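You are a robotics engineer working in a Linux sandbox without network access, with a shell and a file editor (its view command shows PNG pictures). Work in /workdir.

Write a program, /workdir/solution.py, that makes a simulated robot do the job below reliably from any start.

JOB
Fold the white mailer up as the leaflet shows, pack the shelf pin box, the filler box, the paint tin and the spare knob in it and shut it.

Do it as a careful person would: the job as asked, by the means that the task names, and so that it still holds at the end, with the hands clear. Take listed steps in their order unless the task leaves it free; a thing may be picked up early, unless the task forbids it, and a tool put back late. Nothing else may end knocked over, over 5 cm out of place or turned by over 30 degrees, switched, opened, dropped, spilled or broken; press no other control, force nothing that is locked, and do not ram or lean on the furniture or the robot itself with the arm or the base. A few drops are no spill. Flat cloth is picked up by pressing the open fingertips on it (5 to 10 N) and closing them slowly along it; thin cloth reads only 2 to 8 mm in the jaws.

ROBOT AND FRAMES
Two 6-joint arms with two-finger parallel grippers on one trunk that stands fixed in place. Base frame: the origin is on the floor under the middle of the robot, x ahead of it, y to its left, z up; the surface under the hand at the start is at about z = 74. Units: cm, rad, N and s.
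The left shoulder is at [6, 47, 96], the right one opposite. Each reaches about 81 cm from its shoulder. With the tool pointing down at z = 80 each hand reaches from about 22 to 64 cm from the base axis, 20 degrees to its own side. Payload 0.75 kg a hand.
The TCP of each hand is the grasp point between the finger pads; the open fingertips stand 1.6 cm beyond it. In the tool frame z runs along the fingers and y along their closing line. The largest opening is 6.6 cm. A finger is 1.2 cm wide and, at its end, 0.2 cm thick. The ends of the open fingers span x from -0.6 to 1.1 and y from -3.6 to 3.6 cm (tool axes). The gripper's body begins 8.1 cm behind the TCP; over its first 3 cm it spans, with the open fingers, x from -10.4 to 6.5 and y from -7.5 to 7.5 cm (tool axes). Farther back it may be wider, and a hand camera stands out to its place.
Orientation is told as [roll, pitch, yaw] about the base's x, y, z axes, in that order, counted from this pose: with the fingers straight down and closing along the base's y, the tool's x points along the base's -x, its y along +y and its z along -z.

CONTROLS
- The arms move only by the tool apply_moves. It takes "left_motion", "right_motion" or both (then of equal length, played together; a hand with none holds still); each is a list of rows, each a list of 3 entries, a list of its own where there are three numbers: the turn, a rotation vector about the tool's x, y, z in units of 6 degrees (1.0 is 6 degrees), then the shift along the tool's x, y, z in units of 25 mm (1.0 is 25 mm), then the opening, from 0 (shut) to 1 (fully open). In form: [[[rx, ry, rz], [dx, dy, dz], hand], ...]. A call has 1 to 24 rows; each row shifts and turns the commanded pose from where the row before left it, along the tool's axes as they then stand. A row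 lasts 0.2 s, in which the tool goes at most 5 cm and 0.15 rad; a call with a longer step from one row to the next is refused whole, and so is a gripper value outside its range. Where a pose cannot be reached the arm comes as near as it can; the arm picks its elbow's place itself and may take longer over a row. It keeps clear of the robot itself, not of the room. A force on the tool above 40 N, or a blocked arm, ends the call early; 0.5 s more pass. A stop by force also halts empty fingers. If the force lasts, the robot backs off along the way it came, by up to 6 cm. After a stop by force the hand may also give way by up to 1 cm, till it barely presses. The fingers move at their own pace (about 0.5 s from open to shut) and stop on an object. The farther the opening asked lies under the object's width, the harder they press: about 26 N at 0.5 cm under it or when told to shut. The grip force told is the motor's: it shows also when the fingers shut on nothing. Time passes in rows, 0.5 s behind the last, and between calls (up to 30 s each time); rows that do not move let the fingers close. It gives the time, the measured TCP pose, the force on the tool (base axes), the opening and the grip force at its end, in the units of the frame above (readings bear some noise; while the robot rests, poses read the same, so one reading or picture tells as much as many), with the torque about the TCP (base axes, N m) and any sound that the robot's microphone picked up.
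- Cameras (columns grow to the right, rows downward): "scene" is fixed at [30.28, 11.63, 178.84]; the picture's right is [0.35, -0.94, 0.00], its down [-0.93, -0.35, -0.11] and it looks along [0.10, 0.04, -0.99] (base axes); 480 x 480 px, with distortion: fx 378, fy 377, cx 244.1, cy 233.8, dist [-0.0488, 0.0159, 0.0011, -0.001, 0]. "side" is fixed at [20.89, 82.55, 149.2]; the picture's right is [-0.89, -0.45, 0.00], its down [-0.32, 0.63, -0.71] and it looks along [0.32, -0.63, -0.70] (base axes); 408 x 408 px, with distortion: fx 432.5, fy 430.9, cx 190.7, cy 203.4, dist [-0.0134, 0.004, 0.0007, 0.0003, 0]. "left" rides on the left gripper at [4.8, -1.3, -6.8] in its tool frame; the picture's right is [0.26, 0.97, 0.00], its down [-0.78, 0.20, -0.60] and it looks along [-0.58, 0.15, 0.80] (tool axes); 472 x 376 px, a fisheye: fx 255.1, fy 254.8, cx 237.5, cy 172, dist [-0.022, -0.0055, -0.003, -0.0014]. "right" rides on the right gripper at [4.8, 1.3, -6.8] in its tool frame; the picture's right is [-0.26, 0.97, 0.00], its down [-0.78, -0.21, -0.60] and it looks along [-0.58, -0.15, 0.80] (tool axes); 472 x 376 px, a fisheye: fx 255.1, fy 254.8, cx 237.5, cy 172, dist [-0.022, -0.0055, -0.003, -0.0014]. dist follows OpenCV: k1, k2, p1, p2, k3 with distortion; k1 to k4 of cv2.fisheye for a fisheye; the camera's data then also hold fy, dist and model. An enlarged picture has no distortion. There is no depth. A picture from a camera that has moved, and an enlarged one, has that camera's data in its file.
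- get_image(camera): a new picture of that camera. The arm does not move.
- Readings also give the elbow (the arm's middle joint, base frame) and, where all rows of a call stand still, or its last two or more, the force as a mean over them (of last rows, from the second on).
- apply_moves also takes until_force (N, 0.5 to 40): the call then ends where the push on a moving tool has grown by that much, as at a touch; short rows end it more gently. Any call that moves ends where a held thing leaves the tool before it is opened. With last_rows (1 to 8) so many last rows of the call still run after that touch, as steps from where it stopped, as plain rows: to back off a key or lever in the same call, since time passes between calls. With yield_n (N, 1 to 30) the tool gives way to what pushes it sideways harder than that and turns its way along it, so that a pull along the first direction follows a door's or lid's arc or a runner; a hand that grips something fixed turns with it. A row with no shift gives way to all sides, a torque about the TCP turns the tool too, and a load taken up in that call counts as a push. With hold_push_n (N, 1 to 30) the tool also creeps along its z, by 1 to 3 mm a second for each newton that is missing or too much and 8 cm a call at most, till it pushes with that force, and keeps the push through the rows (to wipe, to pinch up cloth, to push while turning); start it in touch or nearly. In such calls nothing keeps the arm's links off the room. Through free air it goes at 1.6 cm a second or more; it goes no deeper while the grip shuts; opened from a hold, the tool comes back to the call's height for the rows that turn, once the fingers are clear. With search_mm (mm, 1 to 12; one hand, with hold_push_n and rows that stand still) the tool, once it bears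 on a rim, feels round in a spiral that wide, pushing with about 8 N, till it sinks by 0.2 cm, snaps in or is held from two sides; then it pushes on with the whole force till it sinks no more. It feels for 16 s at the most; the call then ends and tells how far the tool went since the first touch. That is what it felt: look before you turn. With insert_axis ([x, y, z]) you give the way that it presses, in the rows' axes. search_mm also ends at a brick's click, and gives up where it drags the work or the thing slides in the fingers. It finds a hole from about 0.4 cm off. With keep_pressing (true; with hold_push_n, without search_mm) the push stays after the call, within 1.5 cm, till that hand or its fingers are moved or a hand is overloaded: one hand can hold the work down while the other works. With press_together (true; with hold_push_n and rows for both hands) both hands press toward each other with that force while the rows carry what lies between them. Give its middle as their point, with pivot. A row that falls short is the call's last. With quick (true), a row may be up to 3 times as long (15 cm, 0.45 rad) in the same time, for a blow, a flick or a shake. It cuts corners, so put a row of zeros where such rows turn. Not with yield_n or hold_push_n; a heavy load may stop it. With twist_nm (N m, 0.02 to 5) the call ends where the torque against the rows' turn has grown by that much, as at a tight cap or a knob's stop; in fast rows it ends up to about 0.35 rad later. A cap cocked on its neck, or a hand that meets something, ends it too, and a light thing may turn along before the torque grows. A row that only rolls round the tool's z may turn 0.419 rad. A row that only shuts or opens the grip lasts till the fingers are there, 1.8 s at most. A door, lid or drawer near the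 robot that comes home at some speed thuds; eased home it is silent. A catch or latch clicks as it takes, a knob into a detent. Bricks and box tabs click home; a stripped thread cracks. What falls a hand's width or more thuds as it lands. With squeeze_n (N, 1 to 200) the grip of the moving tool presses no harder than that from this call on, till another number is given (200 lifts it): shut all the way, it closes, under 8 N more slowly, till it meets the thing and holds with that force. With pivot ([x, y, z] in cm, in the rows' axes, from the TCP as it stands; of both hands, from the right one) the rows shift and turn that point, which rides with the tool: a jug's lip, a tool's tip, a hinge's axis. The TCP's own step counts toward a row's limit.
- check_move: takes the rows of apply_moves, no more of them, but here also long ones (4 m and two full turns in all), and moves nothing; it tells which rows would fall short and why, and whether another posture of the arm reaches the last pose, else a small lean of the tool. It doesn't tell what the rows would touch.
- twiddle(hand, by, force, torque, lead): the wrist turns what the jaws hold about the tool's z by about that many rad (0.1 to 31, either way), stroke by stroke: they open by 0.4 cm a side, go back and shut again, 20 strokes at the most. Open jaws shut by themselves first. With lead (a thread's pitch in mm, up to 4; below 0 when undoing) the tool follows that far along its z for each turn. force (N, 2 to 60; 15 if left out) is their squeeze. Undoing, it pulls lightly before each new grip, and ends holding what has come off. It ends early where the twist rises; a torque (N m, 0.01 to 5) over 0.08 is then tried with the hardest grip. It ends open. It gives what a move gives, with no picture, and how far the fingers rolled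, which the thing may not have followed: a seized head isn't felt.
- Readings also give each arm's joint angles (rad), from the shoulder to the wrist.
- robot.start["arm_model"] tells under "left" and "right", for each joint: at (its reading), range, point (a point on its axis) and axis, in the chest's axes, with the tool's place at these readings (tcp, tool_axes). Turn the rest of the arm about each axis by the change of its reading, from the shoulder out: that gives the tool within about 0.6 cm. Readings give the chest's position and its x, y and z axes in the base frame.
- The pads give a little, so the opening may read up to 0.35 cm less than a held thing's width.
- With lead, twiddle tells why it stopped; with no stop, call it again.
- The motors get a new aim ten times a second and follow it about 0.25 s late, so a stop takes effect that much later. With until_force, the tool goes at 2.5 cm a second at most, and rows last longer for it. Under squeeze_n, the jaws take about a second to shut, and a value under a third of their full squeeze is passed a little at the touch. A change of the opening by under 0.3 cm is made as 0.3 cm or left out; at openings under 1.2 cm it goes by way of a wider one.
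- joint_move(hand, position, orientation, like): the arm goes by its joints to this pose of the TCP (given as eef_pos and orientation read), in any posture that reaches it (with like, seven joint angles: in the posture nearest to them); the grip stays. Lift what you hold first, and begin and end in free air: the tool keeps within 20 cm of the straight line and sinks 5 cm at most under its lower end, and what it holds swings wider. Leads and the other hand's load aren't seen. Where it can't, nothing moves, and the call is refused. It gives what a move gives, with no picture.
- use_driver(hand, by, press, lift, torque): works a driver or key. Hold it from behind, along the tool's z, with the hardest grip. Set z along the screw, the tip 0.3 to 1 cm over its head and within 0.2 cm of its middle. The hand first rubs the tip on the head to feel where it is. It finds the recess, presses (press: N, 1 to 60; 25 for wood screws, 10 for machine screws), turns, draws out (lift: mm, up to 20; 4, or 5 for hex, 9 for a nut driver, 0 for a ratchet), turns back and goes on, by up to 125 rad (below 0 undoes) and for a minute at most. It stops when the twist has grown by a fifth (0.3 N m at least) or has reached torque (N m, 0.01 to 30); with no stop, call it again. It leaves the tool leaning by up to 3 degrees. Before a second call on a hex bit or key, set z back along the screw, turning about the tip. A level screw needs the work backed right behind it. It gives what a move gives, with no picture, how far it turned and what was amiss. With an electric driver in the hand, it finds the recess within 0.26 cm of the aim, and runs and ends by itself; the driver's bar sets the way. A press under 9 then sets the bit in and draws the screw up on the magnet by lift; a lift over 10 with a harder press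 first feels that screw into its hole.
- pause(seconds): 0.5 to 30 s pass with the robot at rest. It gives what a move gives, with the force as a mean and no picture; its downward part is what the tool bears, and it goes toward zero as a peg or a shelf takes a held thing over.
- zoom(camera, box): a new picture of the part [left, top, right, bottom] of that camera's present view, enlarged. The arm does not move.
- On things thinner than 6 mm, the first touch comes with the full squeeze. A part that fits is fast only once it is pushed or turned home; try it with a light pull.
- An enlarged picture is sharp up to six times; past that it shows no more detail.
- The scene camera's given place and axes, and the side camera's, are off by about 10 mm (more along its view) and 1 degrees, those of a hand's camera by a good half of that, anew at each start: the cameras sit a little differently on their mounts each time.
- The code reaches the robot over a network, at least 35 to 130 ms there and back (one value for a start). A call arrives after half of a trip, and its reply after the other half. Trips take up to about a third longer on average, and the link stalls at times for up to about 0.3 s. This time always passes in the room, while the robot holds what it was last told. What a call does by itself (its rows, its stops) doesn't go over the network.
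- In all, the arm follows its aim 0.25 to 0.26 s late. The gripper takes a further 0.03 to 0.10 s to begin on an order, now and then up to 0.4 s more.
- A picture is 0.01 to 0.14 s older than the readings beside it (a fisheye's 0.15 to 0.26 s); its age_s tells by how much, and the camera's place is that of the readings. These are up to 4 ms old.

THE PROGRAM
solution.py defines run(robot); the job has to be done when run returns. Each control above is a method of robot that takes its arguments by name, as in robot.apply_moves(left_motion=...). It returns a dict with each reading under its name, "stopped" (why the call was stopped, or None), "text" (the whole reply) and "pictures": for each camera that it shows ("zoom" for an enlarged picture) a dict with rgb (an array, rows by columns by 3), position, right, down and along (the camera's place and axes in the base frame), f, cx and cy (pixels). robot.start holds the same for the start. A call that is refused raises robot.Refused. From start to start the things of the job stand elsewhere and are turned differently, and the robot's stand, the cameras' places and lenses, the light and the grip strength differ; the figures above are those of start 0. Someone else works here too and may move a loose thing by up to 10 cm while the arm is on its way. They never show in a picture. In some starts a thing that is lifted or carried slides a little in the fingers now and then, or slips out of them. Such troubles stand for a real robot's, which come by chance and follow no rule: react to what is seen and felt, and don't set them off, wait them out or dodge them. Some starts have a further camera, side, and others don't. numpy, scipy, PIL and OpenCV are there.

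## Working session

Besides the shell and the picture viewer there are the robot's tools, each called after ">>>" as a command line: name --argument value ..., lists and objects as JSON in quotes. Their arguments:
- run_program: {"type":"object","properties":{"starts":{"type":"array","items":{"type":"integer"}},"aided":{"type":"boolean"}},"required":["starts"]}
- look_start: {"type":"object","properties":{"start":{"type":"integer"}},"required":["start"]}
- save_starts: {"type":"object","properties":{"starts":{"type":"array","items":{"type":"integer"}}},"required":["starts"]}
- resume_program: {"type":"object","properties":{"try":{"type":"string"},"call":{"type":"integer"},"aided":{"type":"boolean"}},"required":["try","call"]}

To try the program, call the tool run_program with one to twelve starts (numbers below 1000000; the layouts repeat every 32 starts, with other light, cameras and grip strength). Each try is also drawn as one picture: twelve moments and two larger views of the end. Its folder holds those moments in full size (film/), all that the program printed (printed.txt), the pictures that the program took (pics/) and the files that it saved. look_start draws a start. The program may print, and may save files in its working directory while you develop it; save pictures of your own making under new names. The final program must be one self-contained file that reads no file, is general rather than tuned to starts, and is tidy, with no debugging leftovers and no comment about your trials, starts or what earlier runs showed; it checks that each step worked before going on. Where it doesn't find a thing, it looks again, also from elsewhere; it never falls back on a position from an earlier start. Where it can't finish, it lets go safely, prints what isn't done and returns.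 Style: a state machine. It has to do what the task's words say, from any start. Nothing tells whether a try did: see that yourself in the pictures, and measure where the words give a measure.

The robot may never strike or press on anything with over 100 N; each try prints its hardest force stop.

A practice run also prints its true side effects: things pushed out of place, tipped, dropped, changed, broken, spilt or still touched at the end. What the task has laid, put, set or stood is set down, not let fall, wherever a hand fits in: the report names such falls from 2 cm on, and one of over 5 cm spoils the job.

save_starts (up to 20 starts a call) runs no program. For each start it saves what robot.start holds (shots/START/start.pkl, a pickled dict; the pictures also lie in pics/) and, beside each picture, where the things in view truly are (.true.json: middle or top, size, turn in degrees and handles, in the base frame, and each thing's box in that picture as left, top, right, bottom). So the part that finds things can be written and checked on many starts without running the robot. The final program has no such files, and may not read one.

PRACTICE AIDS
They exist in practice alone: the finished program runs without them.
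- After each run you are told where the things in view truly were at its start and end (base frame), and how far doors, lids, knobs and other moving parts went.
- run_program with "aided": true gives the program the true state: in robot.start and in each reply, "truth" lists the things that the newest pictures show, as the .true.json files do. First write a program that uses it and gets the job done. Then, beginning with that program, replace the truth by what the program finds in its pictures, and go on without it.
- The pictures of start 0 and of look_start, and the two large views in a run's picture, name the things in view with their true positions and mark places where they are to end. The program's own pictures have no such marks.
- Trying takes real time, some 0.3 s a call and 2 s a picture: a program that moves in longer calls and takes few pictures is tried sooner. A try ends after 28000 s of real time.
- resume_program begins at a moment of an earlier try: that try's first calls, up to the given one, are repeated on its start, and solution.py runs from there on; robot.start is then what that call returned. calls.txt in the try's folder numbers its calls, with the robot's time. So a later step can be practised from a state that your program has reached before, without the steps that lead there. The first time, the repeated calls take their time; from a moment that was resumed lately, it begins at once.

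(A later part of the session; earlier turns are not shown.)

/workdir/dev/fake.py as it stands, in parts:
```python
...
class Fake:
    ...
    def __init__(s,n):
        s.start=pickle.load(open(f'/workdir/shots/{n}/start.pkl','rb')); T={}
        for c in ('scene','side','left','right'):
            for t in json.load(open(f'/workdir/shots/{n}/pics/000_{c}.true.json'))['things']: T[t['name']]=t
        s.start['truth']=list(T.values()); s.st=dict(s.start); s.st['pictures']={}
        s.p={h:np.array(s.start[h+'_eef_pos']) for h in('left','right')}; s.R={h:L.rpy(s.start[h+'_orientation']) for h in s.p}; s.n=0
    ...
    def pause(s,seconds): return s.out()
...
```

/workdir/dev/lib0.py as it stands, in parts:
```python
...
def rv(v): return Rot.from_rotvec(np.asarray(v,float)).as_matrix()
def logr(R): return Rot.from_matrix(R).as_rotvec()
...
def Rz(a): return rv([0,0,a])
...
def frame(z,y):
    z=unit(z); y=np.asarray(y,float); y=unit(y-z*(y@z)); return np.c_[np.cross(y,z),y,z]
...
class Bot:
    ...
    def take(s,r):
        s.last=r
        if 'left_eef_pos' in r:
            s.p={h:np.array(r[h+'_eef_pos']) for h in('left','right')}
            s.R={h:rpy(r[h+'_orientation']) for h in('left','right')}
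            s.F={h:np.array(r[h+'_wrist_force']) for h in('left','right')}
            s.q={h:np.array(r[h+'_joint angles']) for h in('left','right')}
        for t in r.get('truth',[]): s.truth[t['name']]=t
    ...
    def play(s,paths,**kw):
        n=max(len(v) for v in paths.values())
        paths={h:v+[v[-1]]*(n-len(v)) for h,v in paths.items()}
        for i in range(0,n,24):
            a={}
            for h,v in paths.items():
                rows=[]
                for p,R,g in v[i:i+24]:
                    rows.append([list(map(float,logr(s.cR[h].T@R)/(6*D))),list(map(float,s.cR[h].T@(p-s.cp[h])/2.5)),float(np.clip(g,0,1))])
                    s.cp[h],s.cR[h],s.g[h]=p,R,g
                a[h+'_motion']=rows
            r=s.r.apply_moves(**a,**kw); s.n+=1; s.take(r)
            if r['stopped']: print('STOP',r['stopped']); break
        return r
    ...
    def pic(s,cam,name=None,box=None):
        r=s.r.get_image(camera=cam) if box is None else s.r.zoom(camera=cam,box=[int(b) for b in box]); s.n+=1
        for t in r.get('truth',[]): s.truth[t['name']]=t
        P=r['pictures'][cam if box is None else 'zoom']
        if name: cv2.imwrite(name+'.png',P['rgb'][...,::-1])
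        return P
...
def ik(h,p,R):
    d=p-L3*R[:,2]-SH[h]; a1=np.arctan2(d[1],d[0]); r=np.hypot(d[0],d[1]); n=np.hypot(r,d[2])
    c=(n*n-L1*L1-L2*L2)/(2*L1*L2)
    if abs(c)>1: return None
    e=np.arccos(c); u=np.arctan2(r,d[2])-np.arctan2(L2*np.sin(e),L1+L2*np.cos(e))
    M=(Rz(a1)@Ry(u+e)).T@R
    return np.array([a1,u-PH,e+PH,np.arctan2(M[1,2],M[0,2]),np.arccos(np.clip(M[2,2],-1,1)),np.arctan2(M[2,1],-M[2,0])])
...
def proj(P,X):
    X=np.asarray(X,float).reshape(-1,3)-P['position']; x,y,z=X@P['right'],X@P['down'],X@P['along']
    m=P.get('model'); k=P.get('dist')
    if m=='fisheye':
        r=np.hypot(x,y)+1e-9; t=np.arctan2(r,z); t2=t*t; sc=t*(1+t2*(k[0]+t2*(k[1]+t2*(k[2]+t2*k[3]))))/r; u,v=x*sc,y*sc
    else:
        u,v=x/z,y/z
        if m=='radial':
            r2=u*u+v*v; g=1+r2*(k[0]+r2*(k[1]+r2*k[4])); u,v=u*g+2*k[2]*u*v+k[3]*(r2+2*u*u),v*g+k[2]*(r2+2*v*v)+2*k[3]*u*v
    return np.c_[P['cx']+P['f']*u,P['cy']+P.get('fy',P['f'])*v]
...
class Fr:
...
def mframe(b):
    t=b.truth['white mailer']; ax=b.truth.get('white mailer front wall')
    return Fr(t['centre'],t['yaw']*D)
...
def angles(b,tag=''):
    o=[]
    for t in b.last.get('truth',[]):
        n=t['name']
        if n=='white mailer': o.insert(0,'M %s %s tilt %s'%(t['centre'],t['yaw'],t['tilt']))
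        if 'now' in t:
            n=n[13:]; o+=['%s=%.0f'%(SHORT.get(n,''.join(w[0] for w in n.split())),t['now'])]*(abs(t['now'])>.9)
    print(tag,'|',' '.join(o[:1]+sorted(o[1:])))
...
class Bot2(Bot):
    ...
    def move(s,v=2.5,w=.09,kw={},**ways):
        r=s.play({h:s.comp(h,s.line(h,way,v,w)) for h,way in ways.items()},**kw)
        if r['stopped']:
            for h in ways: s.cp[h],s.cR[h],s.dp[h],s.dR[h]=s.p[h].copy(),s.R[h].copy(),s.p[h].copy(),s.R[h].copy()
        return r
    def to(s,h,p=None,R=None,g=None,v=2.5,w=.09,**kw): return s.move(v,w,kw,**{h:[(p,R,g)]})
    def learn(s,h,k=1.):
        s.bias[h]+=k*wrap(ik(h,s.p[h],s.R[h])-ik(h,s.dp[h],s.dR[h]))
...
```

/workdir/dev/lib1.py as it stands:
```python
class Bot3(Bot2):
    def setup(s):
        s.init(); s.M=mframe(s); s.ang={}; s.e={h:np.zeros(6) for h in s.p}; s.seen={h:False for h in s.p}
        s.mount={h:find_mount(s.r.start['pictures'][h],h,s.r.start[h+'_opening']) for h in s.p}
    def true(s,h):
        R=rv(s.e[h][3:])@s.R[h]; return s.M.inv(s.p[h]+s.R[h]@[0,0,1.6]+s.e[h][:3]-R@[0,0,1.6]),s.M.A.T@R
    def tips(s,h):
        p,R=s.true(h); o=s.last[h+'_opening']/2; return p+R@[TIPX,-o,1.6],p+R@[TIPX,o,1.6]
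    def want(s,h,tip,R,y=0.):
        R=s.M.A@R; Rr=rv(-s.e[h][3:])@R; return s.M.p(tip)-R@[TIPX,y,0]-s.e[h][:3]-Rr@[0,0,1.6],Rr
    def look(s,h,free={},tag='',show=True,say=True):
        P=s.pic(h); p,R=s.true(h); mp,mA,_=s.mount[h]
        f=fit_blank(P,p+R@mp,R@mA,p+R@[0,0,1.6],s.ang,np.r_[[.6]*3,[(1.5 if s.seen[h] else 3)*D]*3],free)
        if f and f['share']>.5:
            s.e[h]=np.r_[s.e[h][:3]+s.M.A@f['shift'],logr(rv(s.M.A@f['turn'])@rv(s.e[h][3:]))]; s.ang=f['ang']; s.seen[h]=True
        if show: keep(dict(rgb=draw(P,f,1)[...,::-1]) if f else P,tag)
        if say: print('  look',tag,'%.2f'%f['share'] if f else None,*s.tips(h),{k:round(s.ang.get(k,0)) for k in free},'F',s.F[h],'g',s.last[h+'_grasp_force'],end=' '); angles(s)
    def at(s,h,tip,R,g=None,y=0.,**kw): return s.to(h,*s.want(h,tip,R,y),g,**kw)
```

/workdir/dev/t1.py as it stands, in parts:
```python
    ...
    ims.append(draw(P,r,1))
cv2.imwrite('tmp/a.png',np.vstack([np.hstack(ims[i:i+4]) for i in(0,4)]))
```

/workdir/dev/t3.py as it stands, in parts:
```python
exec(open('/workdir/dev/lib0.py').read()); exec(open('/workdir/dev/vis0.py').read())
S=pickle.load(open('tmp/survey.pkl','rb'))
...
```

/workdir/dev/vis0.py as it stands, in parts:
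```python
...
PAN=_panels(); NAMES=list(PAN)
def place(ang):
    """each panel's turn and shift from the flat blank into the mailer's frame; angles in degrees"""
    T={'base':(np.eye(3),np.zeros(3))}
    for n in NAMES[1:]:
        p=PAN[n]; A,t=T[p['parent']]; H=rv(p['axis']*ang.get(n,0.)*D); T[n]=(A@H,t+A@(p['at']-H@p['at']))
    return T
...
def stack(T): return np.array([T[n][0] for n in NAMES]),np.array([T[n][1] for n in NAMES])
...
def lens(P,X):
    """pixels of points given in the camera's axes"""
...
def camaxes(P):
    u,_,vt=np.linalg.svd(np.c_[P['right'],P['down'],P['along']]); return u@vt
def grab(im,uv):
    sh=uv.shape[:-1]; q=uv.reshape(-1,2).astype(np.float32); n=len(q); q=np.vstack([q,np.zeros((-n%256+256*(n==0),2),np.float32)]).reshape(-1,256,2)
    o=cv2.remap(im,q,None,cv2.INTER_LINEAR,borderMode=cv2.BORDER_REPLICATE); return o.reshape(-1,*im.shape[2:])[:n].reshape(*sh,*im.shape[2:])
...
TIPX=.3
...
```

```bash
cd /workdir
cat >> dev/lib1.py <<'EOF'
TN={'front':'front wall','back':'back wall','lid':'lid','tuck':'tuck flap'}
for s_,w_ in(('L','left'),('R','right')):
    TN.update({'earF'+s_:w_+' front ear','earB'+s_:w_+' back ear','wing'+s_:w_+' lid wing','outer'+s_:w_+' outer wall','top'+s_:w_+' wall top','inner'+s_:w_+' inner wall'})
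def cheat(b,pose=True):
    if pose: b.M=mframe(b)
    for k,v in TN.items():
        t=b.truth.get('white mailer '+v)
        if t: b.ang[k]=t['now']
def onpanel(b,name,pt,ang=None):
    A,t=place({**b.ang,**(ang or {})})[name]; return A@np.array(pt,float)+t,A
def hinge(b,name):
    A,t=place(b.ang)[PAN[name]['parent']]; return A@PAN[name]['at']+t,A@PAN[name]['axis']
def flipto(b,h,R):
    c=[R,R@Rz(np.pi)]; q=[ik(h,*b.want(h,[0,0,3],r)) for r in c]; return c[int(np.argmin([9 if x is None else abs(x[5]) for x in q]))]
def lift(b,h,name,along,t1=50,sq=8,pu=12,flip=None,back=.3):
    cheat(b); P=PAN[name]; out=P['out']; ax=P['axis']; A=P['at']+ax*along-out*back; A[2]=.3
    R=rv(-ax*2.8*D)@frame([0,0,-1],-out); R=flipto(b,h,R) if flip is None else R@Rz(np.pi*flip); sd=-np.sign(R[:,1]@out)
    b.glide(h,*b.want(h,A+[0,0,8],R,3.3*sd),1); b.learn(h); b.look(h,show=False,say=False)
    b.at(h,A+[0,0,1.2],R,1,3.3*sd); b.learn(h); b.look(h,show=False,say=False)
    b.push[h]=np.array([0,0,-pu]); b.at(h,A,R,1,3.3*sd,v=.3)
    b.move(kw=dict(squeeze_n=sq),**{h:[(None,None,.4)]*5}); b.look(h,tag='shut'); o=b.last[h+'_opening']/2
    A=b.tips(h)[int(sd>0)]; A[2]=.3
    b.move(w=.1,**{h:[(*b.want(h,A+[0,0,.15*np.sin(t*D)],rv(ax*t*D)@R,o*sd),None) for t in np.arange(5,t1+1,5)]}); angles(b,'lifted %.2f'%b.last[h+'_opening'])
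    R=rv(ax*t1*D)@R; b.push[h]=np.zeros(3)
    b.move(kw=dict(squeeze_n=200),**{h:[(*b.want(h,A+[0,0,.5],R,3.3*sd),1),(None,None,1),(*b.want(h,A+[0,0,3]-R[:,2]*2,R,3.3*sd),1)]}); cheat(b); b.look(h,{name:5},'away')
    return R
def turn(b,h,name,to,w=.1):
    c,ax=hinge(b,name); p,R=b.true(h); tip=p+R@[TIPX,0,1.6]; d=to-b.ang[name]; n=int(abs(d)/5)+1
    b.move(w=w,**{h:[(*b.want(h,c+rv(ax*t*D)@(tip-c),rv(ax*t*D)@R),None) for t in np.arange(1,n+1)*d/n]})
def pinch(b,h,tip,R,g=.45,back=3.5,sq=10,free={}):
    b.glide(h,*b.want(h,tip-R[:,2]*back+[0,0,3],R),g); b.learn(h); b.look(h,free,show=False,say=False)
    b.move(**{h:[(*b.want(h,tip-R[:,2]*back,R),g),(*b.want(h,tip,R),g)]},v=1.5); b.look(h,free,'over')
    b.move(kw=dict(squeeze_n=sq),**{h:[(None,None,0)]*6}); cheat(b); angles(b,'pinched %.2f'%b.last[h+'_opening'])
def letgo(b,h,g=.5):
    b.move(kw=dict(squeeze_n=200),**{h:[(None,None,g)]*3}); cheat(b); angles(b,'opened')
EOF
cat > dev/e1.py <<'EOF'
def run(robot):
    b=Bot3(robot); b.setup(); h='left'
    R=lift(b,h,'front',3.5)
    b.to(h,b.dp[h]+[0,0,5])
    tip,A=onpanel(b,'front',[-3.5,-9.6,.15]); R=rv([35*D,0,0])@frame([0,0,-1],[0,1,0])
    pinch(b,h,tip,R,.6,free={'front':3})
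    for to in(75,90,105,120):
        turn(b,h,'front',to); cheat(b); b.look(h,{'front':3},'at %d'%to); b.ang['front']=to
        letgo(b,h,.65); b.take(robot.pause(seconds=5)); angles(b,'5s')
        if to<120: b.move(kw=dict(squeeze_n=10),**{h:[(None,None,0)]*6}); cheat(b)
    b.to(h,b.dp[h]-b.dR[h][:,2]*5); b.take(robot.pause(seconds=20)); cheat(b); b.look(h,{'front':3},'20s')
    R=frame([0,0,-1],[0,1,0]); tip,A=onpanel(b,'earFL',[-11.2,-9.,.15])
    pinch(b,h,tip,R,.4,free={'front':3})
    for to in(30,70,105):
        turn(b,h,'earFL',to); cheat(b); b.look(h,{'front':3,'earFL':3},'at %d'%to)
    letgo(b,h,.5); b.to(h,b.dp[h]+[0,0,6]); cheat(b); b.look(h,{'front':3,'earFL':3},'end')
EOF
cat dev/lib0.py dev/vis0.py dev/lib1.py dev/e1.py > solution.py; python dev/fake.py 29 | grep -v look | tail -3
```

```text
lifted 2.64 | M [46.4, 25.6, 74.1] -66.0 tilt 0Traceback (most recent call last):
  File "/workdir/dev/fake.py", line 32, in <module>
    os.chdir('/workdir/tmp'); f=Fake(int(sys.argv[1])); runpy.run_path('/workdir/solution.py')['run'](f); print('FAKE ok',f.n,'calls',f.st['time'])
                                                        ~~~~~~~~~~~~~~~~~~~~~~~~~~~~~~~~~~~~~~~~~~~~~^^^
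  File "/workdir/solution.py", line 391, in run
    R=lift(b,h,'front',3.5)
  File "/workdir/solution.py", line 378, in lift
    b.move(kw=dict(squeeze_n=200),**{h:[(*b.want(h,A+[0,0,.5],R,3.3*sd),1),(None,None,1),(*b.want(h,A+[0,0,3]-R[:,2]*2,R,3.3*sd),1)]}); cheat(b); b.look(h,{name:5},'away')
    ~~~~~~^^^^^^^^^^^^^^^^^^^^^^^^^^^^^^^^^^^^^^^^^^^^^^^^^^^^^^^^^^^^^^^^^^^^^^^^^^^^^^^^^^^^^^^^^^^^^^^^^^^^^^^^^^^^^^^^^^^^^^^^^^^^
  File "/workdir/solution.py", line 157, in move
    r=s.play({h:s.comp(h,s.line(h,way,v,w)) for h,way in ways.items()},**kw)
  File "/workdir/solution.py", line 47, in play
    r=s.r.apply_moves(**a,**kw); s.n+=1; s.take(r)
  File "/workdir/dev/fake.py", line 25, in apply_moves
    assert np.linalg.norm(d)<=2 and np.linalg.norm(r)*6*L.D<=.15 and 0<=g<=1,(r,d,g)
           ^^^^^^^^^^^^^^^^^^^^^^^^^^^^^^^^^^^^^^^^^^^^^^^^^^^^^^^^^^^^^^^^^
AssertionError: ([0.47055664517426143, -0.5634822073223451, 0.05037323542598458], [-0.6083550060238321, -1.8458298457325757, -0.5899222903045889], 1.0)
```

```bash
cd /workdir && python - <<'EOF'
s=open('dev/lib0.py').read()
old="""        paths={h:v+[v[-1]]*(n-len(v)) for h,v in paths.items()}
"""
new=old+"""        cut={h:[] for h in paths}
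        for i in range(n):
            prev={h:(v[i-1] if i else (s.cp[h],s.cR[h],0)) for h,v in paths.items()}
            m=int(max(max(np.linalg.norm(v[i][0]-prev[h][0])/4.9,np.linalg.norm(logr(prev[h][1].T@v[i][1]))/.147) for h,v in paths.items()))+1
            for h,v in paths.items():
                p,R,_=prev[h]; cut[h]+=[(p+(v[i][0]-p)*k/m,R@rv(logr(R.T@v[i][1])*k/m),v[i][2]) for k in range(1,m+1)]
        paths=cut; n=max(len(v) for v in paths.values())
"""
open('dev/lib0.py','w').write(s.replace(old,new))
EOF
cat > dev/b.sh <<'EOF'
cd /workdir; cat dev/lib0.py dev/vis0.py dev/lib1.py dev/e1.py > solution.py; python dev/fake.py $1 2>&1 | grep -v '^  look' | grep -A12 -E 'FAKE|Traceback' | grep -v ' | M ' | tail -${2:-8}
EOF
sh dev/b.sh 29
```

```text
  File "/workdir/solution.py", line 389, in turn
    b.move(w=w,**{h:[(*b.want(h,c+rv(ax*t*D)@(tip-c),rv(ax*t*D)@R),None) for t in np.arange(1,n+1)*d/n]})
    ~~~~~~^^^^^^^^^^^^^^^^^^^^^^^^^^^^^^^^^^^^^^^^^^^^^^^^^^^^^^^^^^^^^^^^^^^^^^^^^^^^^^^^^^^^^^^^^^^^^^^
  File "/workdir/solution.py", line 164, in move
    r=s.play({h:s.comp(h,s.line(h,way,v,w)) for h,way in ways.items()},**kw)
                ~~~~~~^^^^^^^^^^^^^^^^^^^^^
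  File "/workdir/solution.py", line 156, in comp
    if q is None: raise RuntimeError('out of reach %s %s'%(h,p))
```

>>> run_program --starts '[29]' --aided true

```text
start 29: the program crashed; ended at 45 s after 23 calls; force stops 1, the hardest at 41 N; side effects: none; picture: runs/020_start29/film.png
truly, at the start (base frame, cm): white mailer middle [46.4, 25.6, 74.1], turned -66.0 degrees; shelf pin box middle [46.0, -19.1, 75.4], turned 152.0 degrees; white mailer inside top [46.8, 25.8, 74.3], turned -66.0 degrees; filler box middle [39.9, -14.3, 75.3], turned -125.0 degrees; paint tin middle [51.1, -10.9, 75.5], turned 148.0 degrees; spare knob middle [44.9, -6.6, 75.5], turned 148.0 degrees; white mailer front wall middle [38.9, 22.2, 74.1], turned to 0.0 degrees (shut 90.0, open 0.0); white mailer right front ear middle [43.4, 12.3, 74.1], turned to -0.0 degrees (shut 90.0, open 0.0); white mailer right outer wall middle [51.3, 14.9, 74.1], turned to -0.0 degrees (shut 90.0, open 0.0); white mailer left front ear middle [34.5, 32.1, 74.1], turned to -0.0 degrees (shut 90.0, open 0.0); white mailer right wall top middle [52.6, 11.9, 74.1], turned to 0.0 degrees (shut 90.0, open 0.0); white mailer left outer wall middle [41.6, 36.3, 74.1], turned to -0.0 degrees (shut 90.0, open 0.0); white mailer back wall middle [54.0, 29.0, 74.1], turned to -0.0 degrees (shut 90.0, open 0.0); white mailer right inner wall middle [53.9, 9.0, 74.1], turned to 0.0 degrees (shut 90.0, open 0.0); white mailer right back ear middle [58.3, 19.1, 74.1], turned to 0.0 degrees (shut 90.0, open 0.0); shallow blue tray middle [45.4, -13.0, 74.7], turned 148.0 degrees
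truly, at the end (base frame, cm): white mailer middle [46.8, 25.3, 74.2], turned -66.0 degrees; shelf pin box middle [46.0, -19.1, 75.4], turned 152.0 degrees; white mailer inside top [47.2, 25.5, 74.3], turned -66.0 degrees; filler box middle [39.9, -14.3, 75.3], turned -125.0 degrees; paint tin middle [51.1, -10.9, 75.5], turned 148.0 degrees; spare knob middle [44.9, -6.6, 75.5], turned 148.0 degrees; white mailer front wall middle [39.2, 22.0, 74.2], turned to 0.1 degrees (shut 90.0, open 0.0); white mailer left front ear middle [35.0, 32.0, 74.2], turned to 0.0 degrees (shut 90.0, open 0.0); white mailer left outer wall middle [42.1, 36.1, 74.2], turned to 0.0 degrees (shut 90.0, open 0.0); white mailer back wall middle [54.4, 28.6, 74.2], turned to -0.0 degrees (shut 90.0, open 0.0); white mailer right front ear middle [43.7, 12.1, 74.2], turned to 0.0 degrees (shut 90.0, open 0.0); white mailer right outer wall middle [51.5, 14.5, 74.2], turned to 0.1 degrees (shut 90.0, open 0.0); white mailer left wall top middle [40.8, 39.0, 74.2], turned to -0.0 degrees (shut 90.0, open 0.0); white mailer left back ear middle [49.9, 38.5, 74.2], turned to 0.0 degrees (shut 90.0, open 0.0); white mailer right wall top middle [52.8, 11.6, 74.2], turned to 0.0 degrees (shut 90.0, open 0.0); white mailer right back ear middle [58.6, 18.6, 74.2], turned to 0.0 degrees (shut 90.0, open 0.0)
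truly, parts that move: white mailer front wall turns from 90 (shut) to 0 (open) degrees: 0 at the start, 0 to 0.1 on the way, 0.1 at the end; white mailer right front ear turns from 90 (shut) to 0 (open) degrees: -0 at the start, -0 to -0 on the way, 0 at the end; white mailer right outer wall turns from 90 (shut) to 0 (open) degrees: -0 at the start, -0 to 0.1 on the way, 0.1 at the end; white mailer left front ear turns from 90 (shut) to 0 (open) degrees: -0 at the start, -0 to -0 on the way, 0 at the end; white mailer right wall top turns from 90 (shut) to 0 (open) degrees: 0 at the start, 0 to 0 on the way, 0 at the end; white mailer left outer wall turns from 90 (shut) to 0 (open) degrees: -0 at the start, -0 to -0 on the way, 0 at the end; white mailer back wall turns from 90 (shut) to 0 (open) degrees: -0 at the start, -0 to -0 on the way, -0 at the end; white mailer right inner wall turns from 90 (shut) to 0 (open) degrees: 0 at the start, 0 to 0 on the way, 0 at the end
  look shut 0.91 [ -4.24 -11.16   0.08] [-4.27 -5.61  0.33] {} F [-8.7  8.5 27.6] g 7.0  | M [46.1, 25.4, 74.2] -65.0 tilt 0
lifted 2.81 | M [46.0, 25.5, 74.2] -66.0 tilt 0
  look away 0.92 [-4.01 -8.79  9.82] [-3.84 -4.29  5.  ] {'front': 1} F [-1.5  0.1 -4.4] g 0.1  | M [46.8, 25.3, 74.2] -66.0 tilt 0
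STOP stopped in row 5 (left hand): the force on the tool passed its limit at 41 N (the readings are from after the stop); the commanded pose is now the measured one
  look over 0.82 [ -3.52 -11.55   0.17] [-3.51 -8.41  2.48] {'front': 0} F [-1.  -2.7  1.8] g 0.1  | M [46.8, 25.3, 74.2] -66.0 tilt 0
pinched 0.00 | M [46.8, 25.3, 74.2] -66.0 tilt 0
  look at 75 0.10 [-2.99 -5.23  5.18] [-2.99 -5.23  5.18] {'front': 0} F [-9.7  3.9  1.6] g 1.9  | M [46.8, 25.3, 74.2] -66.0 tilt 0
opened | M [46.8, 25.3, 74.2] -66.0 tilt 0
5s | M [46.8, 25.3, 74.2] -66.0 tilt 0
Traceback (most recent call last):
  File "solution.py", line 403, in run
    turn(b,h,'front',to); cheat(b); b.look(h,{'front':3},'at %d'%to); b.ang['front']=to
    ~~~~^^^^^^^^^^^^^^^^
  File "solution.py", line 389, in turn
    b.move(w=w,**{h:[(*b.want(h,c+rv(ax*t*D)@(tip-c),rv(ax*t*D)@R),None) for t in np.arange(1,n+1)*d/n]})
    ~~~~~~^^^^^^^^^^^^^^^^^^^^^^^^^^^^^^^^^^^^^^^^^^^^^^^^^^^^^^^^^^^^^^^^^^^^^^^^^^^^^^^^^^^^^^^^^^^^^^^
  File "solution.py", line 164, in move
    r=s.play({h:s.comp(h,s.line(h,way,v,w)) for h,way in ways.items()},**kw)
                ~~~~~~^^^^^^^^^^^^^^^^^^^^^
  File "solution.py", line 156, in comp
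    if q is None: raise RuntimeError('out of reach %s %s'%(h,p))
                  ^^^^^^^^^^^^^^^^^^^^^^^^^^^^^^^^^^^^^^^^^^^^^^
RuntimeError: out of reach left [45.89 26.55 77.91]
```

```bash
cd /workdir && cat > dev/e1.py <<'EOF'
def run(robot):
    b=Bot3(robot); b.setup(); h='left'; rng=np.random.default_rng(0)
    T=[(a,sq,pu) for a in(0,.8,1.6,2.4) for sq in(5,8,12) for pu in(7,14)]; rng.shuffle(T)
    for i,(a,sq,pu) in enumerate(T):
        cheat(b); x=rng.choice([-4,4]); w0=b.ang['front']
        R=frame([0,np.sin(a*D),-np.cos(a*D)],[0,1,0]); A=np.array([x,-5.05,.3])
        b.glide(h,*b.want(h,A+[0,0,3],R,3.3),1); b.learn(h)
        if i==0: b.look(h,show=False,say=False)
        b.at(h,A+[0,0,1.2],R,1,3.3); b.learn(h); b.look(h,show=False,say=False)
        b.push[h]=np.array([0,0,-pu]); b.at(h,A,R,1,3.3,v=.3)
        b.move(kw=dict(squeeze_n=sq),left=[(None,None,.5)]*5); b.look(h,show=False,say=False); o=b.last['left_opening']/2; B,A=b.tips(h); F=b.F[h][2]; s='B %s A %s F %.0f g %.1f'%(B[1:],A[1:],F,b.last['left_grasp_force'])
        A=A.copy(); A[2]=.3
        b.move(w=.1,left=[(*b.want(h,A,rv([-t*D,0,0])@R,o),None) for t in(4,8,12)]); cheat(b,False)
        print('a %.1f sq %d pu %d w0 %.1f'%(a,sq,pu,w0),s,'-> %.1f op %.2f/%.2f F %.0f'%(b.ang['front'],2*o,b.last['left_opening'],b.F[h][2]))
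        b.push[h]=np.zeros(3); b.move(kw=dict(squeeze_n=200),left=[(b.dp[h]+[0,0,.4],None,1),(None,None,1),(b.dp[h]+[0,0,3],None,1)])
EOF
sh dev/b.sh 29
```

```text
FAKE ok 146 calls 94.6000000000008
```

>>> run_program --starts '[29]' --aided true

```text
start 29: the program ran to its end; ended at 323 s after 195 calls; force stops 0; side effects: none; picture: runs/021_start29/film.png
truly, at the start (base frame, cm): white mailer middle [46.4, 25.6, 74.1], turned -66.0 degrees; shelf pin box middle [46.0, -19.1, 75.4], turned 152.0 degrees; white mailer inside top [46.8, 25.8, 74.3], turned -66.0 degrees; filler box middle [39.9, -14.3, 75.3], turned -125.0 degrees; paint tin middle [51.1, -10.9, 75.5], turned 148.0 degrees; spare knob middle [44.9, -6.6, 75.5], turned 148.0 degrees; white mailer front wall middle [38.9, 22.2, 74.1], turned to 0.0 degrees (shut 90.0, open 0.0); white mailer right front ear middle [43.4, 12.3, 74.1], turned to -0.0 degrees (shut 90.0, open 0.0); white mailer right outer wall middle [51.3, 14.9, 74.1], turned to -0.0 degrees (shut 90.0, open 0.0); white mailer left front ear middle [34.5, 32.1, 74.1], turned to -0.0 degrees (shut 90.0, open 0.0); white mailer right wall top middle [52.6, 11.9, 74.1], turned to 0.0 degrees (shut 90.0, open 0.0); white mailer left outer wall middle [41.6, 36.3, 74.1], turned to -0.0 degrees (shut 90.0, open 0.0); white mailer back wall middle [54.0, 29.0, 74.1], turned to -0.0 degrees (shut 90.0, open 0.0); white mailer right inner wall middle [53.9, 9.0, 74.1], turned to 0.0 degrees (shut 90.0, open 0.0); white mailer right back ear middle [58.3, 19.1, 74.1], turned to 0.0 degrees (shut 90.0, open 0.0); shallow blue tray middle [45.4, -13.0, 74.7], turned 148.0 degrees
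truly, at the end (base frame, cm): white mailer middle [53.1, 23.6, 74.2], turned -57.0 degrees; shelf pin box middle [46.0, -19.1, 75.4], turned 152.0 degrees; white mailer inside top [53.4, 23.8, 74.3], turned -57.0 degrees; filler box middle [39.9, -14.3, 75.3], turned -125.0 degrees; paint tin middle [51.1, -10.9, 75.5], turned 148.0 degrees; spare knob middle [44.9, -6.6, 75.5], turned 148.0 degrees; white mailer front wall middle [46.1, 19.2, 74.2], turned to 0.2 degrees (shut 90.0, open 0.0); white mailer right front ear middle [52.0, 10.1, 74.2], turned to 0.1 degrees (shut 90.0, open 0.0); white mailer right outer wall middle [59.4, 13.7, 74.2], turned to 0.0 degrees (shut 90.0, open 0.0); white mailer right wall top middle [61.1, 11.0, 74.2], turned to -0.0 degrees (shut 90.0, open 0.0); white mailer left front ear middle [40.3, 28.4, 74.2], turned to 0.1 degrees (shut 90.0, open 0.0); white mailer right inner wall middle [62.8, 8.3, 74.2], turned to -0.0 degrees (shut 90.0, open 0.0); white mailer back wall middle [60.1, 28.1, 74.2], turned to -0.0 degrees (shut 90.0, open 0.0); white mailer left outer wall middle [46.7, 33.5, 74.2], turned to 0.2 degrees (shut 90.0, open 0.0); white mailer right back ear middle [65.8, 18.9, 74.2], turned to 0.0 degrees (shut 90.0, open 0.0); white mailer left wall top middle [45.0, 36.3, 74.2], turned to 0.0 degrees (shut 90.0, open 0.0)
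truly, parts that move: white mailer front wall turns from 90 (shut) to 0 (open) degrees: 0 at the start, 0 to 11.8 on the way, 0.2 at the end; white mailer right front ear turns from 90 (shut) to 0 (open) degrees: -0 at the start, -0 to 0.1 on the way, 0.1 at the end; white mailer right outer wall turns from 90 (shut) to 0 (open) degrees: -0 at the start, -0 to 0.1 on the way, 0 at the end; white mailer left front ear turns from 90 (shut) to 0 (open) degrees: -0 at the start, -0 to 0.1 on the way, 0.1 at the end; white mailer right wall top turns from 90 (shut) to 0 (open) degrees: 0 at the start, 0 to 0 on the way, -0 at the end; white mailer left outer wall turns from 90 (shut) to 0 (open) degrees: -0 at the start, -0 to 0.2 on the way, 0.2 at the end; white mailer back wall turns from 90 (shut) to 0 (open) degrees: -0 at the start, -0 to -0 on the way, -0 at the end; white mailer right inner wall turns from 90 (shut) to 0 (open) degrees: 0 at the start, 0 to 0 on the way, -0 at the end
a 2.4 sq 5 pu 7 w0 0.0 B [-11.16   0.08] A [-5.33  0.34] F 16 g 6.7 -> 0.4 op 5.83/4.29 F 7
STOP stopped in row 3 (left hand): the held thing left the tool; the commanded pose is now the measured one
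a 0.0 sq 12 pu 7 w0 0.3 B [-11.15   0.27] A [-5.52  0.28] F 18 g 10.6 -> 0.0 op 5.63/3.32 F 1
a 2.4 sq 8 pu 14 w0 0.1 B [-11.16   0.11] A [-5.51  0.28] F 28 g 7.3 -> 10.9 op 5.65/5.63 F 21
a 0.8 sq 12 pu 7 w0 0.1 B [-11.15   0.23] A [-5.34  0.34] F 17 g 11.2 -> 0.0 op 5.81/3.33 F 4
a 0.8 sq 12 pu 14 w0 0.1 B [-11.15   0.27] A [-5.56  0.31] F 22 g 11.6 -> 0.0 op 5.59/3.31 F 10
STOP stopped in row 3 (left hand): the held thing left the tool; the commanded pose is now the measured one
a 0.0 sq 8 pu 7 w0 0.1 B [-11.16   0.29] A [-5.52  0.29] F 14 g 7.2 -> 0.0 op 5.64/3.28 F 0
a 2.4 sq 12 pu 7 w0 0.1 B [-11.16   0.09] A [-6.66  0.3 ] F 10 g 11.1 -> 0.0 op 4.50/3.25 F 5
a 0.8 sq 5 pu 7 w0 0.0 B [-11.17   0.24] A [-5.22  0.32] F 13 g 6.5 -> 0.0 op 5.95/4.06 F 6
a 2.4 sq 12 pu 14 w0 0.1 B [-11.16   0.06] A [-5.53  0.26] F 23 g 11.7 -> 10.5 op 5.63/5.62 F 17
a 0.0 sq 8 pu 14 w0 0.0 B [-11.16   0.31] A [-5.51  0.28] F 27 g 6.9 -> 0.0 op 5.65/4.28 F 15
a 2.4 sq 8 pu 7 w0 0.1 B [-11.17   0.06] A [-5.35  0.31] F 15 g 7.0 -> 11.7 op 5.82/5.78 F 11
a 0.8 sq 8 pu 7 w0 0.1 B [-11.17   0.24] A [-5.22  0.31] F 14 g 6.4 -> 0.0 op 5.95/4.49 F 6
a 0.0 sq 5 pu 7 w0 0.1 B [-10.88   0.36] A [-5.63  0.34] F 15 g 4.9 -> 0.0 op 5.25/3.32 F 3
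a 1.6 sq 12 pu 7 w0 0.0 B [-11.15   0.18] A [-5.53  0.31] F 16 g 12.1 -> 0.0 op 5.62/3.37 F 7
a 1.6 sq 5 pu 7 w0 0.1 B [-11.18   0.17] A [-5.36  0.32] F 16 g 4.7 -> 0.5 op 5.82/4.27 F 8
a 2.4 sq 5 pu 14 w0 0.5 B [-11.18   0.08] A [-5.31  0.31] F 22 g 4.3 -> 0.0 op 5.87/4.05 F 13
a 1.6 sq 5 pu 14 w0 0.1 B [-11.17   0.19] A [-5.44  0.3 ] F 23 g 5.7 -> 1.0 op 5.73/3.75 F 13
a 0.8 sq 5 pu 14 w0 0.7 B [-11.16   0.28] A [-5.4   0.34] F 24 g 4.9 -> 0.7 op 5.76/4.09 F 12
a 0.0 sq 12 pu 14 w0 0.5 B [-11.12   0.34] A [-5.58  0.3 ] F 22 g 11.8 -> 0.0 op 5.54/3.42 F 12
a 1.6 sq 12 pu 14 w0 0.1 B [-11.16   0.16] A [-5.52  0.25] F 23 g 10.7 -> 0.3 op 5.64/3.31 F 14
a 1.6 sq 8 pu 7 w0 0.3 B [-11.17   0.15] A [-5.16  0.32] F 14 g 6.9 -> 11.8 op 6.01/5.70 F 10
a 0.8 sq 8 pu 14 w0 0.0 B [-11.17   0.29] A [-5.33  0.31] F 22 g 6.6 -> 0.0 op 5.84/4.18 F 12
a 0.0 sq 5 pu 14 w0 0.1 B [-10.11   0.36] A [-5.37  0.34] F 22 g 3.6 -> 0.0 op 4.74/3.51 F 16
a 1.6 sq 8 pu 14 w0 0.1 B [-11.18   0.16] A [-5.49  0.27] F 26 g 6.1 -> 0.2 op 5.69/3.43 F 14
```

```bash
cd /workdir && sort runs/021_start29/printed.txt
```

```text
STOP stopped in row 3 (left hand): the held thing left the tool; the commanded pose is now the measured one
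STOP stopped in row 3 (left hand): the held thing left the tool; the commanded pose is now the measured one
a 0.0 sq 12 pu 14 w0 0.5 B [-11.12   0.34] A [-5.58  0.3 ] F 22 g 11.8 -> 0.0 op 5.54/3.42 F 12
a 0.0 sq 12 pu 7 w0 0.3 B [-11.15   0.27] A [-5.52  0.28] F 18 g 10.6 -> 0.0 op 5.63/3.32 F 1
a 0.0 sq 5 pu 14 w0 0.1 B [-10.11   0.36] A [-5.37  0.34] F 22 g 3.6 -> 0.0 op 4.74/3.51 F 16
a 0.0 sq 5 pu 7 w0 0.1 B [-10.88   0.36] A [-5.63  0.34] F 15 g 4.9 -> 0.0 op 5.25/3.32 F 3
a 0.0 sq 8 pu 14 w0 0.0 B [-11.16   0.31] A [-5.51  0.28] F 27 g 6.9 -> 0.0 op 5.65/4.28 F 15
a 0.0 sq 8 pu 7 w0 0.1 B [-11.16   0.29] A [-5.52  0.29] F 14 g 7.2 -> 0.0 op 5.64/3.28 F 0
a 0.8 sq 12 pu 14 w0 0.1 B [-11.15   0.27] A [-5.56  0.31] F 22 g 11.6 -> 0.0 op 5.59/3.31 F 10
a 0.8 sq 12 pu 7 w0 0.1 B [-11.15   0.23] A [-5.34  0.34] F 17 g 11.2 -> 0.0 op 5.81/3.33 F 4
a 0.8 sq 5 pu 14 w0 0.7 B [-11.16   0.28] A [-5.4   0.34] F 24 g 4.9 -> 0.7 op 5.76/4.09 F 12
a 0.8 sq 5 pu 7 w0 0.0 B [-11.17   0.24] A [-5.22  0.32] F 13 g 6.5 -> 0.0 op 5.95/4.06 F 6
a 0.8 sq 8 pu 14 w0 0.0 B [-11.17   0.29] A [-5.33  0.31] F 22 g 6.6 -> 0.0 op 5.84/4.18 F 12
a 0.8 sq 8 pu 7 w0 0.1 B [-11.17   0.24] A [-5.22  0.31] F 14 g 6.4 -> 0.0 op 5.95/4.49 F 6
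a 1.6 sq 12 pu 14 w0 0.1 B [-11.16   0.16] A [-5.52  0.25] F 23 g 10.7 -> 0.3 op 5.64/3.31 F 14
a 1.6 sq 12 pu 7 w0 0.0 B [-11.15   0.18] A [-5.53  0.31] F 16 g 12.1 -> 0.0 op 5.62/3.37 F 7
a 1.6 sq 5 pu 14 w0 0.1 B [-11.17   0.19] A [-5.44  0.3 ] F 23 g 5.7 -> 1.0 op 5.73/3.75 F 13
a 1.6 sq 5 pu 7 w0 0.1 B [-11.18   0.17] A [-5.36  0.32] F 16 g 4.7 -> 0.5 op 5.82/4.27 F 8
a 1.6 sq 8 pu 14 w0 0.1 B [-11.18   0.16] A [-5.49  0.27] F 26 g 6.1 -> 0.2 op 5.69/3.43 F 14
a 1.6 sq 8 pu 7 w0 0.3 B [-11.17   0.15] A [-5.16  0.32] F 14 g 6.9 -> 11.8 op 6.01/5.70 F 10
a 2.4 sq 12 pu 14 w0 0.1 B [-11.16   0.06] A [-5.53  0.26] F 23 g 11.7 -> 10.5 op 5.63/5.62 F 17
a 2.4 sq 12 pu 7 w0 0.1 B [-11.16   0.09] A [-6.66  0.3 ] F 10 g 11.1 -> 0.0 op 4.50/3.25 F 5
a 2.4 sq 5 pu 14 w0 0.5 B [-11.18   0.08] A [-5.31  0.31] F 22 g 4.3 -> 0.0 op 5.87/4.05 F 13
a 2.4 sq 5 pu 7 w0 0.0 B [-11.16   0.08] A [-5.33  0.34] F 16 g 6.7 -> 0.4 op 5.83/4.29 F 7
a 2.4 sq 8 pu 14 w0 0.1 B [-11.16   0.11] A [-5.51  0.28] F 28 g 7.3 -> 10.9 op 5.65/5.63 F 21
a 2.4 sq 8 pu 7 w0 0.1 B [-11.17   0.06] A [-5.35  0.31] F 15 g 7.0 -> 11.7 op 5.82/5.78 F 11
```

```bash
cd /workdir
python - <<'EOF'
s=open('dev/lib1.py').read()
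s=s.replace("t1=50,sq=8,pu=12","t1=50,sq=11,pu=14").replace("-ax*2.8*D","-ax*2.4*D").replace("back=.3)","back=.4)")
s=s.replace("def lift(b,h,name,along,","def lift1(b,h,name,along,")
s=s.replace("def turn(","""def lift(b,h,name,along,**k):
    for i in range(4):
        R=lift1(b,h,name,along,**k)
        if b.ang[name]>12: return R
    raise RuntimeError('no lift')
def turn(""")
open('dev/lib1.py','w').write(s)
EOF
cat > dev/e1.py <<'EOF'
def run(robot):
    b=Bot3(robot); b.setup(); h='left'
    R=lift(b,h,'front',3.5)
    b.to(h,b.dp[h]+[0,0,5])
    tip,A=onpanel(b,'front',[-3.5,-9.6,.15]); R=rv([35*D,0,0])@frame([0,0,-1],[0,1,0])
    pinch(b,h,tip,R,.6,free={'front':3})
    for to in(75,90,105,120):
        turn(b,h,'front',to); cheat(b); b.look(h,{'front':3},'at %d'%to); b.ang['front']=to
        letgo(b,h,.65); b.take(robot.pause(seconds=5)); angles(b,'5s')
        if to<120: b.move(kw=dict(squeeze_n=10),**{h:[(None,None,0)]*6}); cheat(b)
    b.to(h,b.dp[h]-b.dR[h][:,2]*5); b.take(robot.pause(seconds=20)); cheat(b); b.look(h,{'front':3},'20s')
    R=frame([0,0,-1],[0,1,0]); tip,A=onpanel(b,'earFL',[-11.2,-9.,.15])
    pinch(b,h,tip,R,.4,free={'front':3})
    for to in(30,70,105):
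        turn(b,h,'earFL',to); cheat(b); b.look(h,{'front':3,'earFL':3},'at %d'%to)
    letgo(b,h,.5); b.to(h,b.dp[h]+[0,0,6]); cheat(b); b.look(h,{'front':3,'earFL':3},'end')
EOF
sh dev/b.sh 29 3
```

```text
  File "/workdir/solution.py", line 391, in lift
    raise RuntimeError('no lift')
RuntimeError: no lift
```

>>> run_program --starts '[29]' --aided true

```text
start 29: the program crashed; ended at 69 s after 42 calls; force stops 0; side effects: none; picture: runs/022_start29/film.png
truly, at the start (base frame, cm): white mailer middle [46.4, 25.6, 74.1], turned -66.0 degrees; shelf pin box middle [46.0, -19.1, 75.4], turned 152.0 degrees; white mailer inside top [46.8, 25.8, 74.3], turned -66.0 degrees; filler box middle [39.9, -14.3, 75.3], turned -125.0 degrees; paint tin middle [51.1, -10.9, 75.5], turned 148.0 degrees; spare knob middle [44.9, -6.6, 75.5], turned 148.0 degrees; white mailer front wall middle [38.9, 22.2, 74.1], turned to 0.0 degrees (shut 90.0, open 0.0); white mailer right front ear middle [43.4, 12.3, 74.1], turned to -0.0 degrees (shut 90.0, open 0.0); white mailer right outer wall middle [51.3, 14.9, 74.1], turned to -0.0 degrees (shut 90.0, open 0.0); white mailer left front ear middle [34.5, 32.1, 74.1], turned to -0.0 degrees (shut 90.0, open 0.0); white mailer right wall top middle [52.6, 11.9, 74.1], turned to 0.0 degrees (shut 90.0, open 0.0); white mailer left outer wall middle [41.6, 36.3, 74.1], turned to -0.0 degrees (shut 90.0, open 0.0); white mailer back wall middle [54.0, 29.0, 74.1], turned to -0.0 degrees (shut 90.0, open 0.0); white mailer right inner wall middle [53.9, 9.0, 74.1], turned to 0.0 degrees (shut 90.0, open 0.0); white mailer right back ear middle [58.3, 19.1, 74.1], turned to 0.0 degrees (shut 90.0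, open 0.0); shallow blue tray middle [45.4, -13.0, 74.7], turned 148.0 degrees
truly, at the end (base frame, cm): white mailer middle [53.8, 27.6, 74.2], turned -38.0 degrees; shelf pin box middle [46.0, -19.1, 75.4], turned 152.0 degrees; white mailer inside top [54.1, 27.9, 74.3], turned -38.0 degrees; filler box middle [39.9, -14.3, 75.3], turned -125.0 degrees; paint tin middle [51.1, -10.9, 75.5], turned 148.0 degrees; spare knob middle [44.9, -6.6, 75.5], turned 148.0 degrees; white mailer front wall middle [48.7, 21.1, 74.2], turned to 0.0 degrees (shut 90.0, open 0.0); white mailer left front ear middle [40.3, 27.9, 74.2], turned to 1.3 degrees (shut 90.0, open 0.0); white mailer left outer wall middle [44.6, 34.8, 74.2], turned to 0.3 degrees (shut 90.0, open 0.0); white mailer right front ear middle [57.3, 14.4, 74.2], turned to 0.7 degrees (shut 90.0, open 0.0); white mailer left wall top middle [42.1, 36.8, 74.2], turned to 1.0 degrees (shut 90.0, open 0.0); white mailer back wall middle [59.0, 34.1, 74.2], turned to -0.1 degrees (shut 90.0, open 0.0); white mailer right outer wall middle [63.1, 20.3, 74.2], turned to 0.2 degrees (shut 90.0, open 0.0); white mailer left back ear middle [50.4, 40.7, 74.2], turned to 1.3 degrees (shut 90.0, open 0.0); white mailer left inner wall middle [39.6, 38.8, 74.3], turned to 0.9 degrees (shut 90.0, open 0.0); white mailer right wall top middle [65.6, 18.3, 74.2], turned to 0.9 degrees (shut 90.0, open 0.0)
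truly, parts that move: white mailer front wall turns from 90 (shut) to 0 (open) degrees: 0 at the start, -0.3 to 1.1 on the way, 0 at the end; white mailer right front ear turns from 90 (shut) to 0 (open) degrees: -0 at the start, -0 to 0.9 on the way, 0.7 at the end; white mailer right outer wall turns from 90 (shut) to 0 (open) degrees: -0 at the start, -0 to 0.8 on the way, 0.2 at the end; white mailer left front ear turns from 90 (shut) to 0 (open) degrees: -0 at the start, -0 to 1.3 on the way, 1.3 at the end; white mailer right wall top turns from 90 (shut) to 0 (open) degrees: 0 at the start, 0 to 1.1 on the way, 0.9 at the end; white mailer left outer wall turns from 90 (shut) to 0 (open) degrees: -0 at the start, -0 to 0.8 on the way, 0.3 at the end; white mailer back wall turns from 90 (shut) to 0 (open) degrees: -0 at the start, -0.2 to 1.1 on the way, -0.1 at the end; white mailer right inner wall turns from 90 (shut) to 0 (open) degrees: 0 at the start, 0 to 0 on the way, 0 at the end
  look shut 0.91 [ -4.15 -11.15   0.13] [-4.21 -5.38  0.35] {} F [-5.3  4.5 22.3] g 9.8  | M [46.4, 25.6, 74.2] -66.0 tilt 0
lifted 2.81 | M [46.4, 25.7, 74.2] -66.0 tilt 0
  look away 0.11 [ -5.34 -10.16   9.25] [-5.01 -5.75  4.37] {'front': 0} F [-1.  -1.1 -3.9] g 0.1  | M [48.5, 26.0, 77.5] -62.0 tilt 9 B=1
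  look shut 0.77 [ -4.22 -11.16   0.14] [-4.33 -5.32  0.36] {} F [-8.   5.3 26.5] g 9.1  | M [48.4, 27.1, 74.2] -57.0 tilt 0 rwt=1
lifted 2.66 | M [48.3, 27.3, 74.2] -58.0 tilt 0 rwt=1
  look away 0.24 [ -5.44 -10.27   9.22] [-4.85 -5.91  4.36] {'front': 0} F [-2.5 -0.6 -4.9] g 0.0  | M [50.4, 27.5, 77.9] -54.0 tilt 9 B=1 rwt=1
  look shut 0.83 [ -5.02 -11.17   0.15] [-5.02 -5.72  0.28] {} F [-8.5  6.6 24. ] g 9.2  | M [52.0, 27.7, 74.2] -47.0 tilt 0
lifted 2.48 | M [51.8, 27.9, 74.2] -47.0 tilt 0
  look away 0.01 [ -8.56 -10.63   9.21] [-7.8  -6.29  4.33] {'front': 0} F [-0.2 -1.1 -5.5] g 0.0  | M [54.0, 28.7, 78.5] -43.0 tilt 8 B=1
  look shut 0.64 [-3.15 -9.79  0.34] [-3.07 -7.14  0.41] {} F [ 2.4 -4.7  5.8] g 1.3  | M [53.6, 27.5, 74.2] -38.0 tilt 0 lbe=1 lfe=1 lwt=1
lifted 2.21 | M [53.6, 27.5, 74.2] -38.0 tilt 0 lbe=1 lfe=1 lwt=1
  look away 0.52 [-3.12 -9.13 10.81] [-2.82 -4.74  5.92] {'front': 0} F [-1.1 -0.5 -3.7] g 0.1  | M [53.8, 27.6, 74.2] -38.0 tilt 0 lbe=1 lfe=1 lwt=1
Traceback (most recent call last):
  File "solution.py", line 403, in run
    R=lift(b,h,'front',3.5)
  File "solution.py", line 391, in lift
    raise RuntimeError('no lift')
RuntimeError: no lift
```

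```bash
cd /workdir && cat > dev/top.py <<'EOF'
exec(open('/workdir/dev/lib0.py').read()); exec(open('/workdir/dev/vis0.py').read())
import json,sys
ims=[]
for n in range(32):
    s=pickle.load(open(f'shots/{n}/start.pkl','rb')); P=s['pictures']['scene']
    y,x=np.meshgrid(np.arange(75,-45,-.4),np.arange(90,10,-.4)); X=np.stack([x,y,74+0*x],-1)
    im=grab(P['rgb'],lens(P,(X-P['position'])@camaxes(P)))[...,::-1].copy()
    px=lambda x,y:(int((75-y)/.4),int((90-x)/.4))
    cv2.circle(im,px(6,47),int(58/.4),(0,255,0),1); cv2.circle(im,px(6,-47),int(73/.4),(0,0,255),1); cv2.circle(im,px(6,-47),int(58/.4),(0,0,255),1)
    T={t['name']:t for c in('scene','side','left','right') for t in json.load(open(f'shots/{n}/pics/000_{c}.true.json'))['things']}
    M=Fr(T['white mailer']['centre'],T['white mailer']['yaw']*D)
    for k in NAMES: cv2.polylines(im,[np.array([px(*M.p(*p,0)[:2]) for p in PAN[k]['poly']])],True,(255,120,0),1)
    cv2.putText(im,str(n),(3,14),0,.5,(0,255,255),2); ims.append(im)
cv2.imwrite('tmp/a.png',np.vstack([np.hstack((ims+[ims[0]*0]*4)[i:i+6]) for i in range(0,36,6)]))
EOF
python dev/top.py
```

```text
(no output)
```

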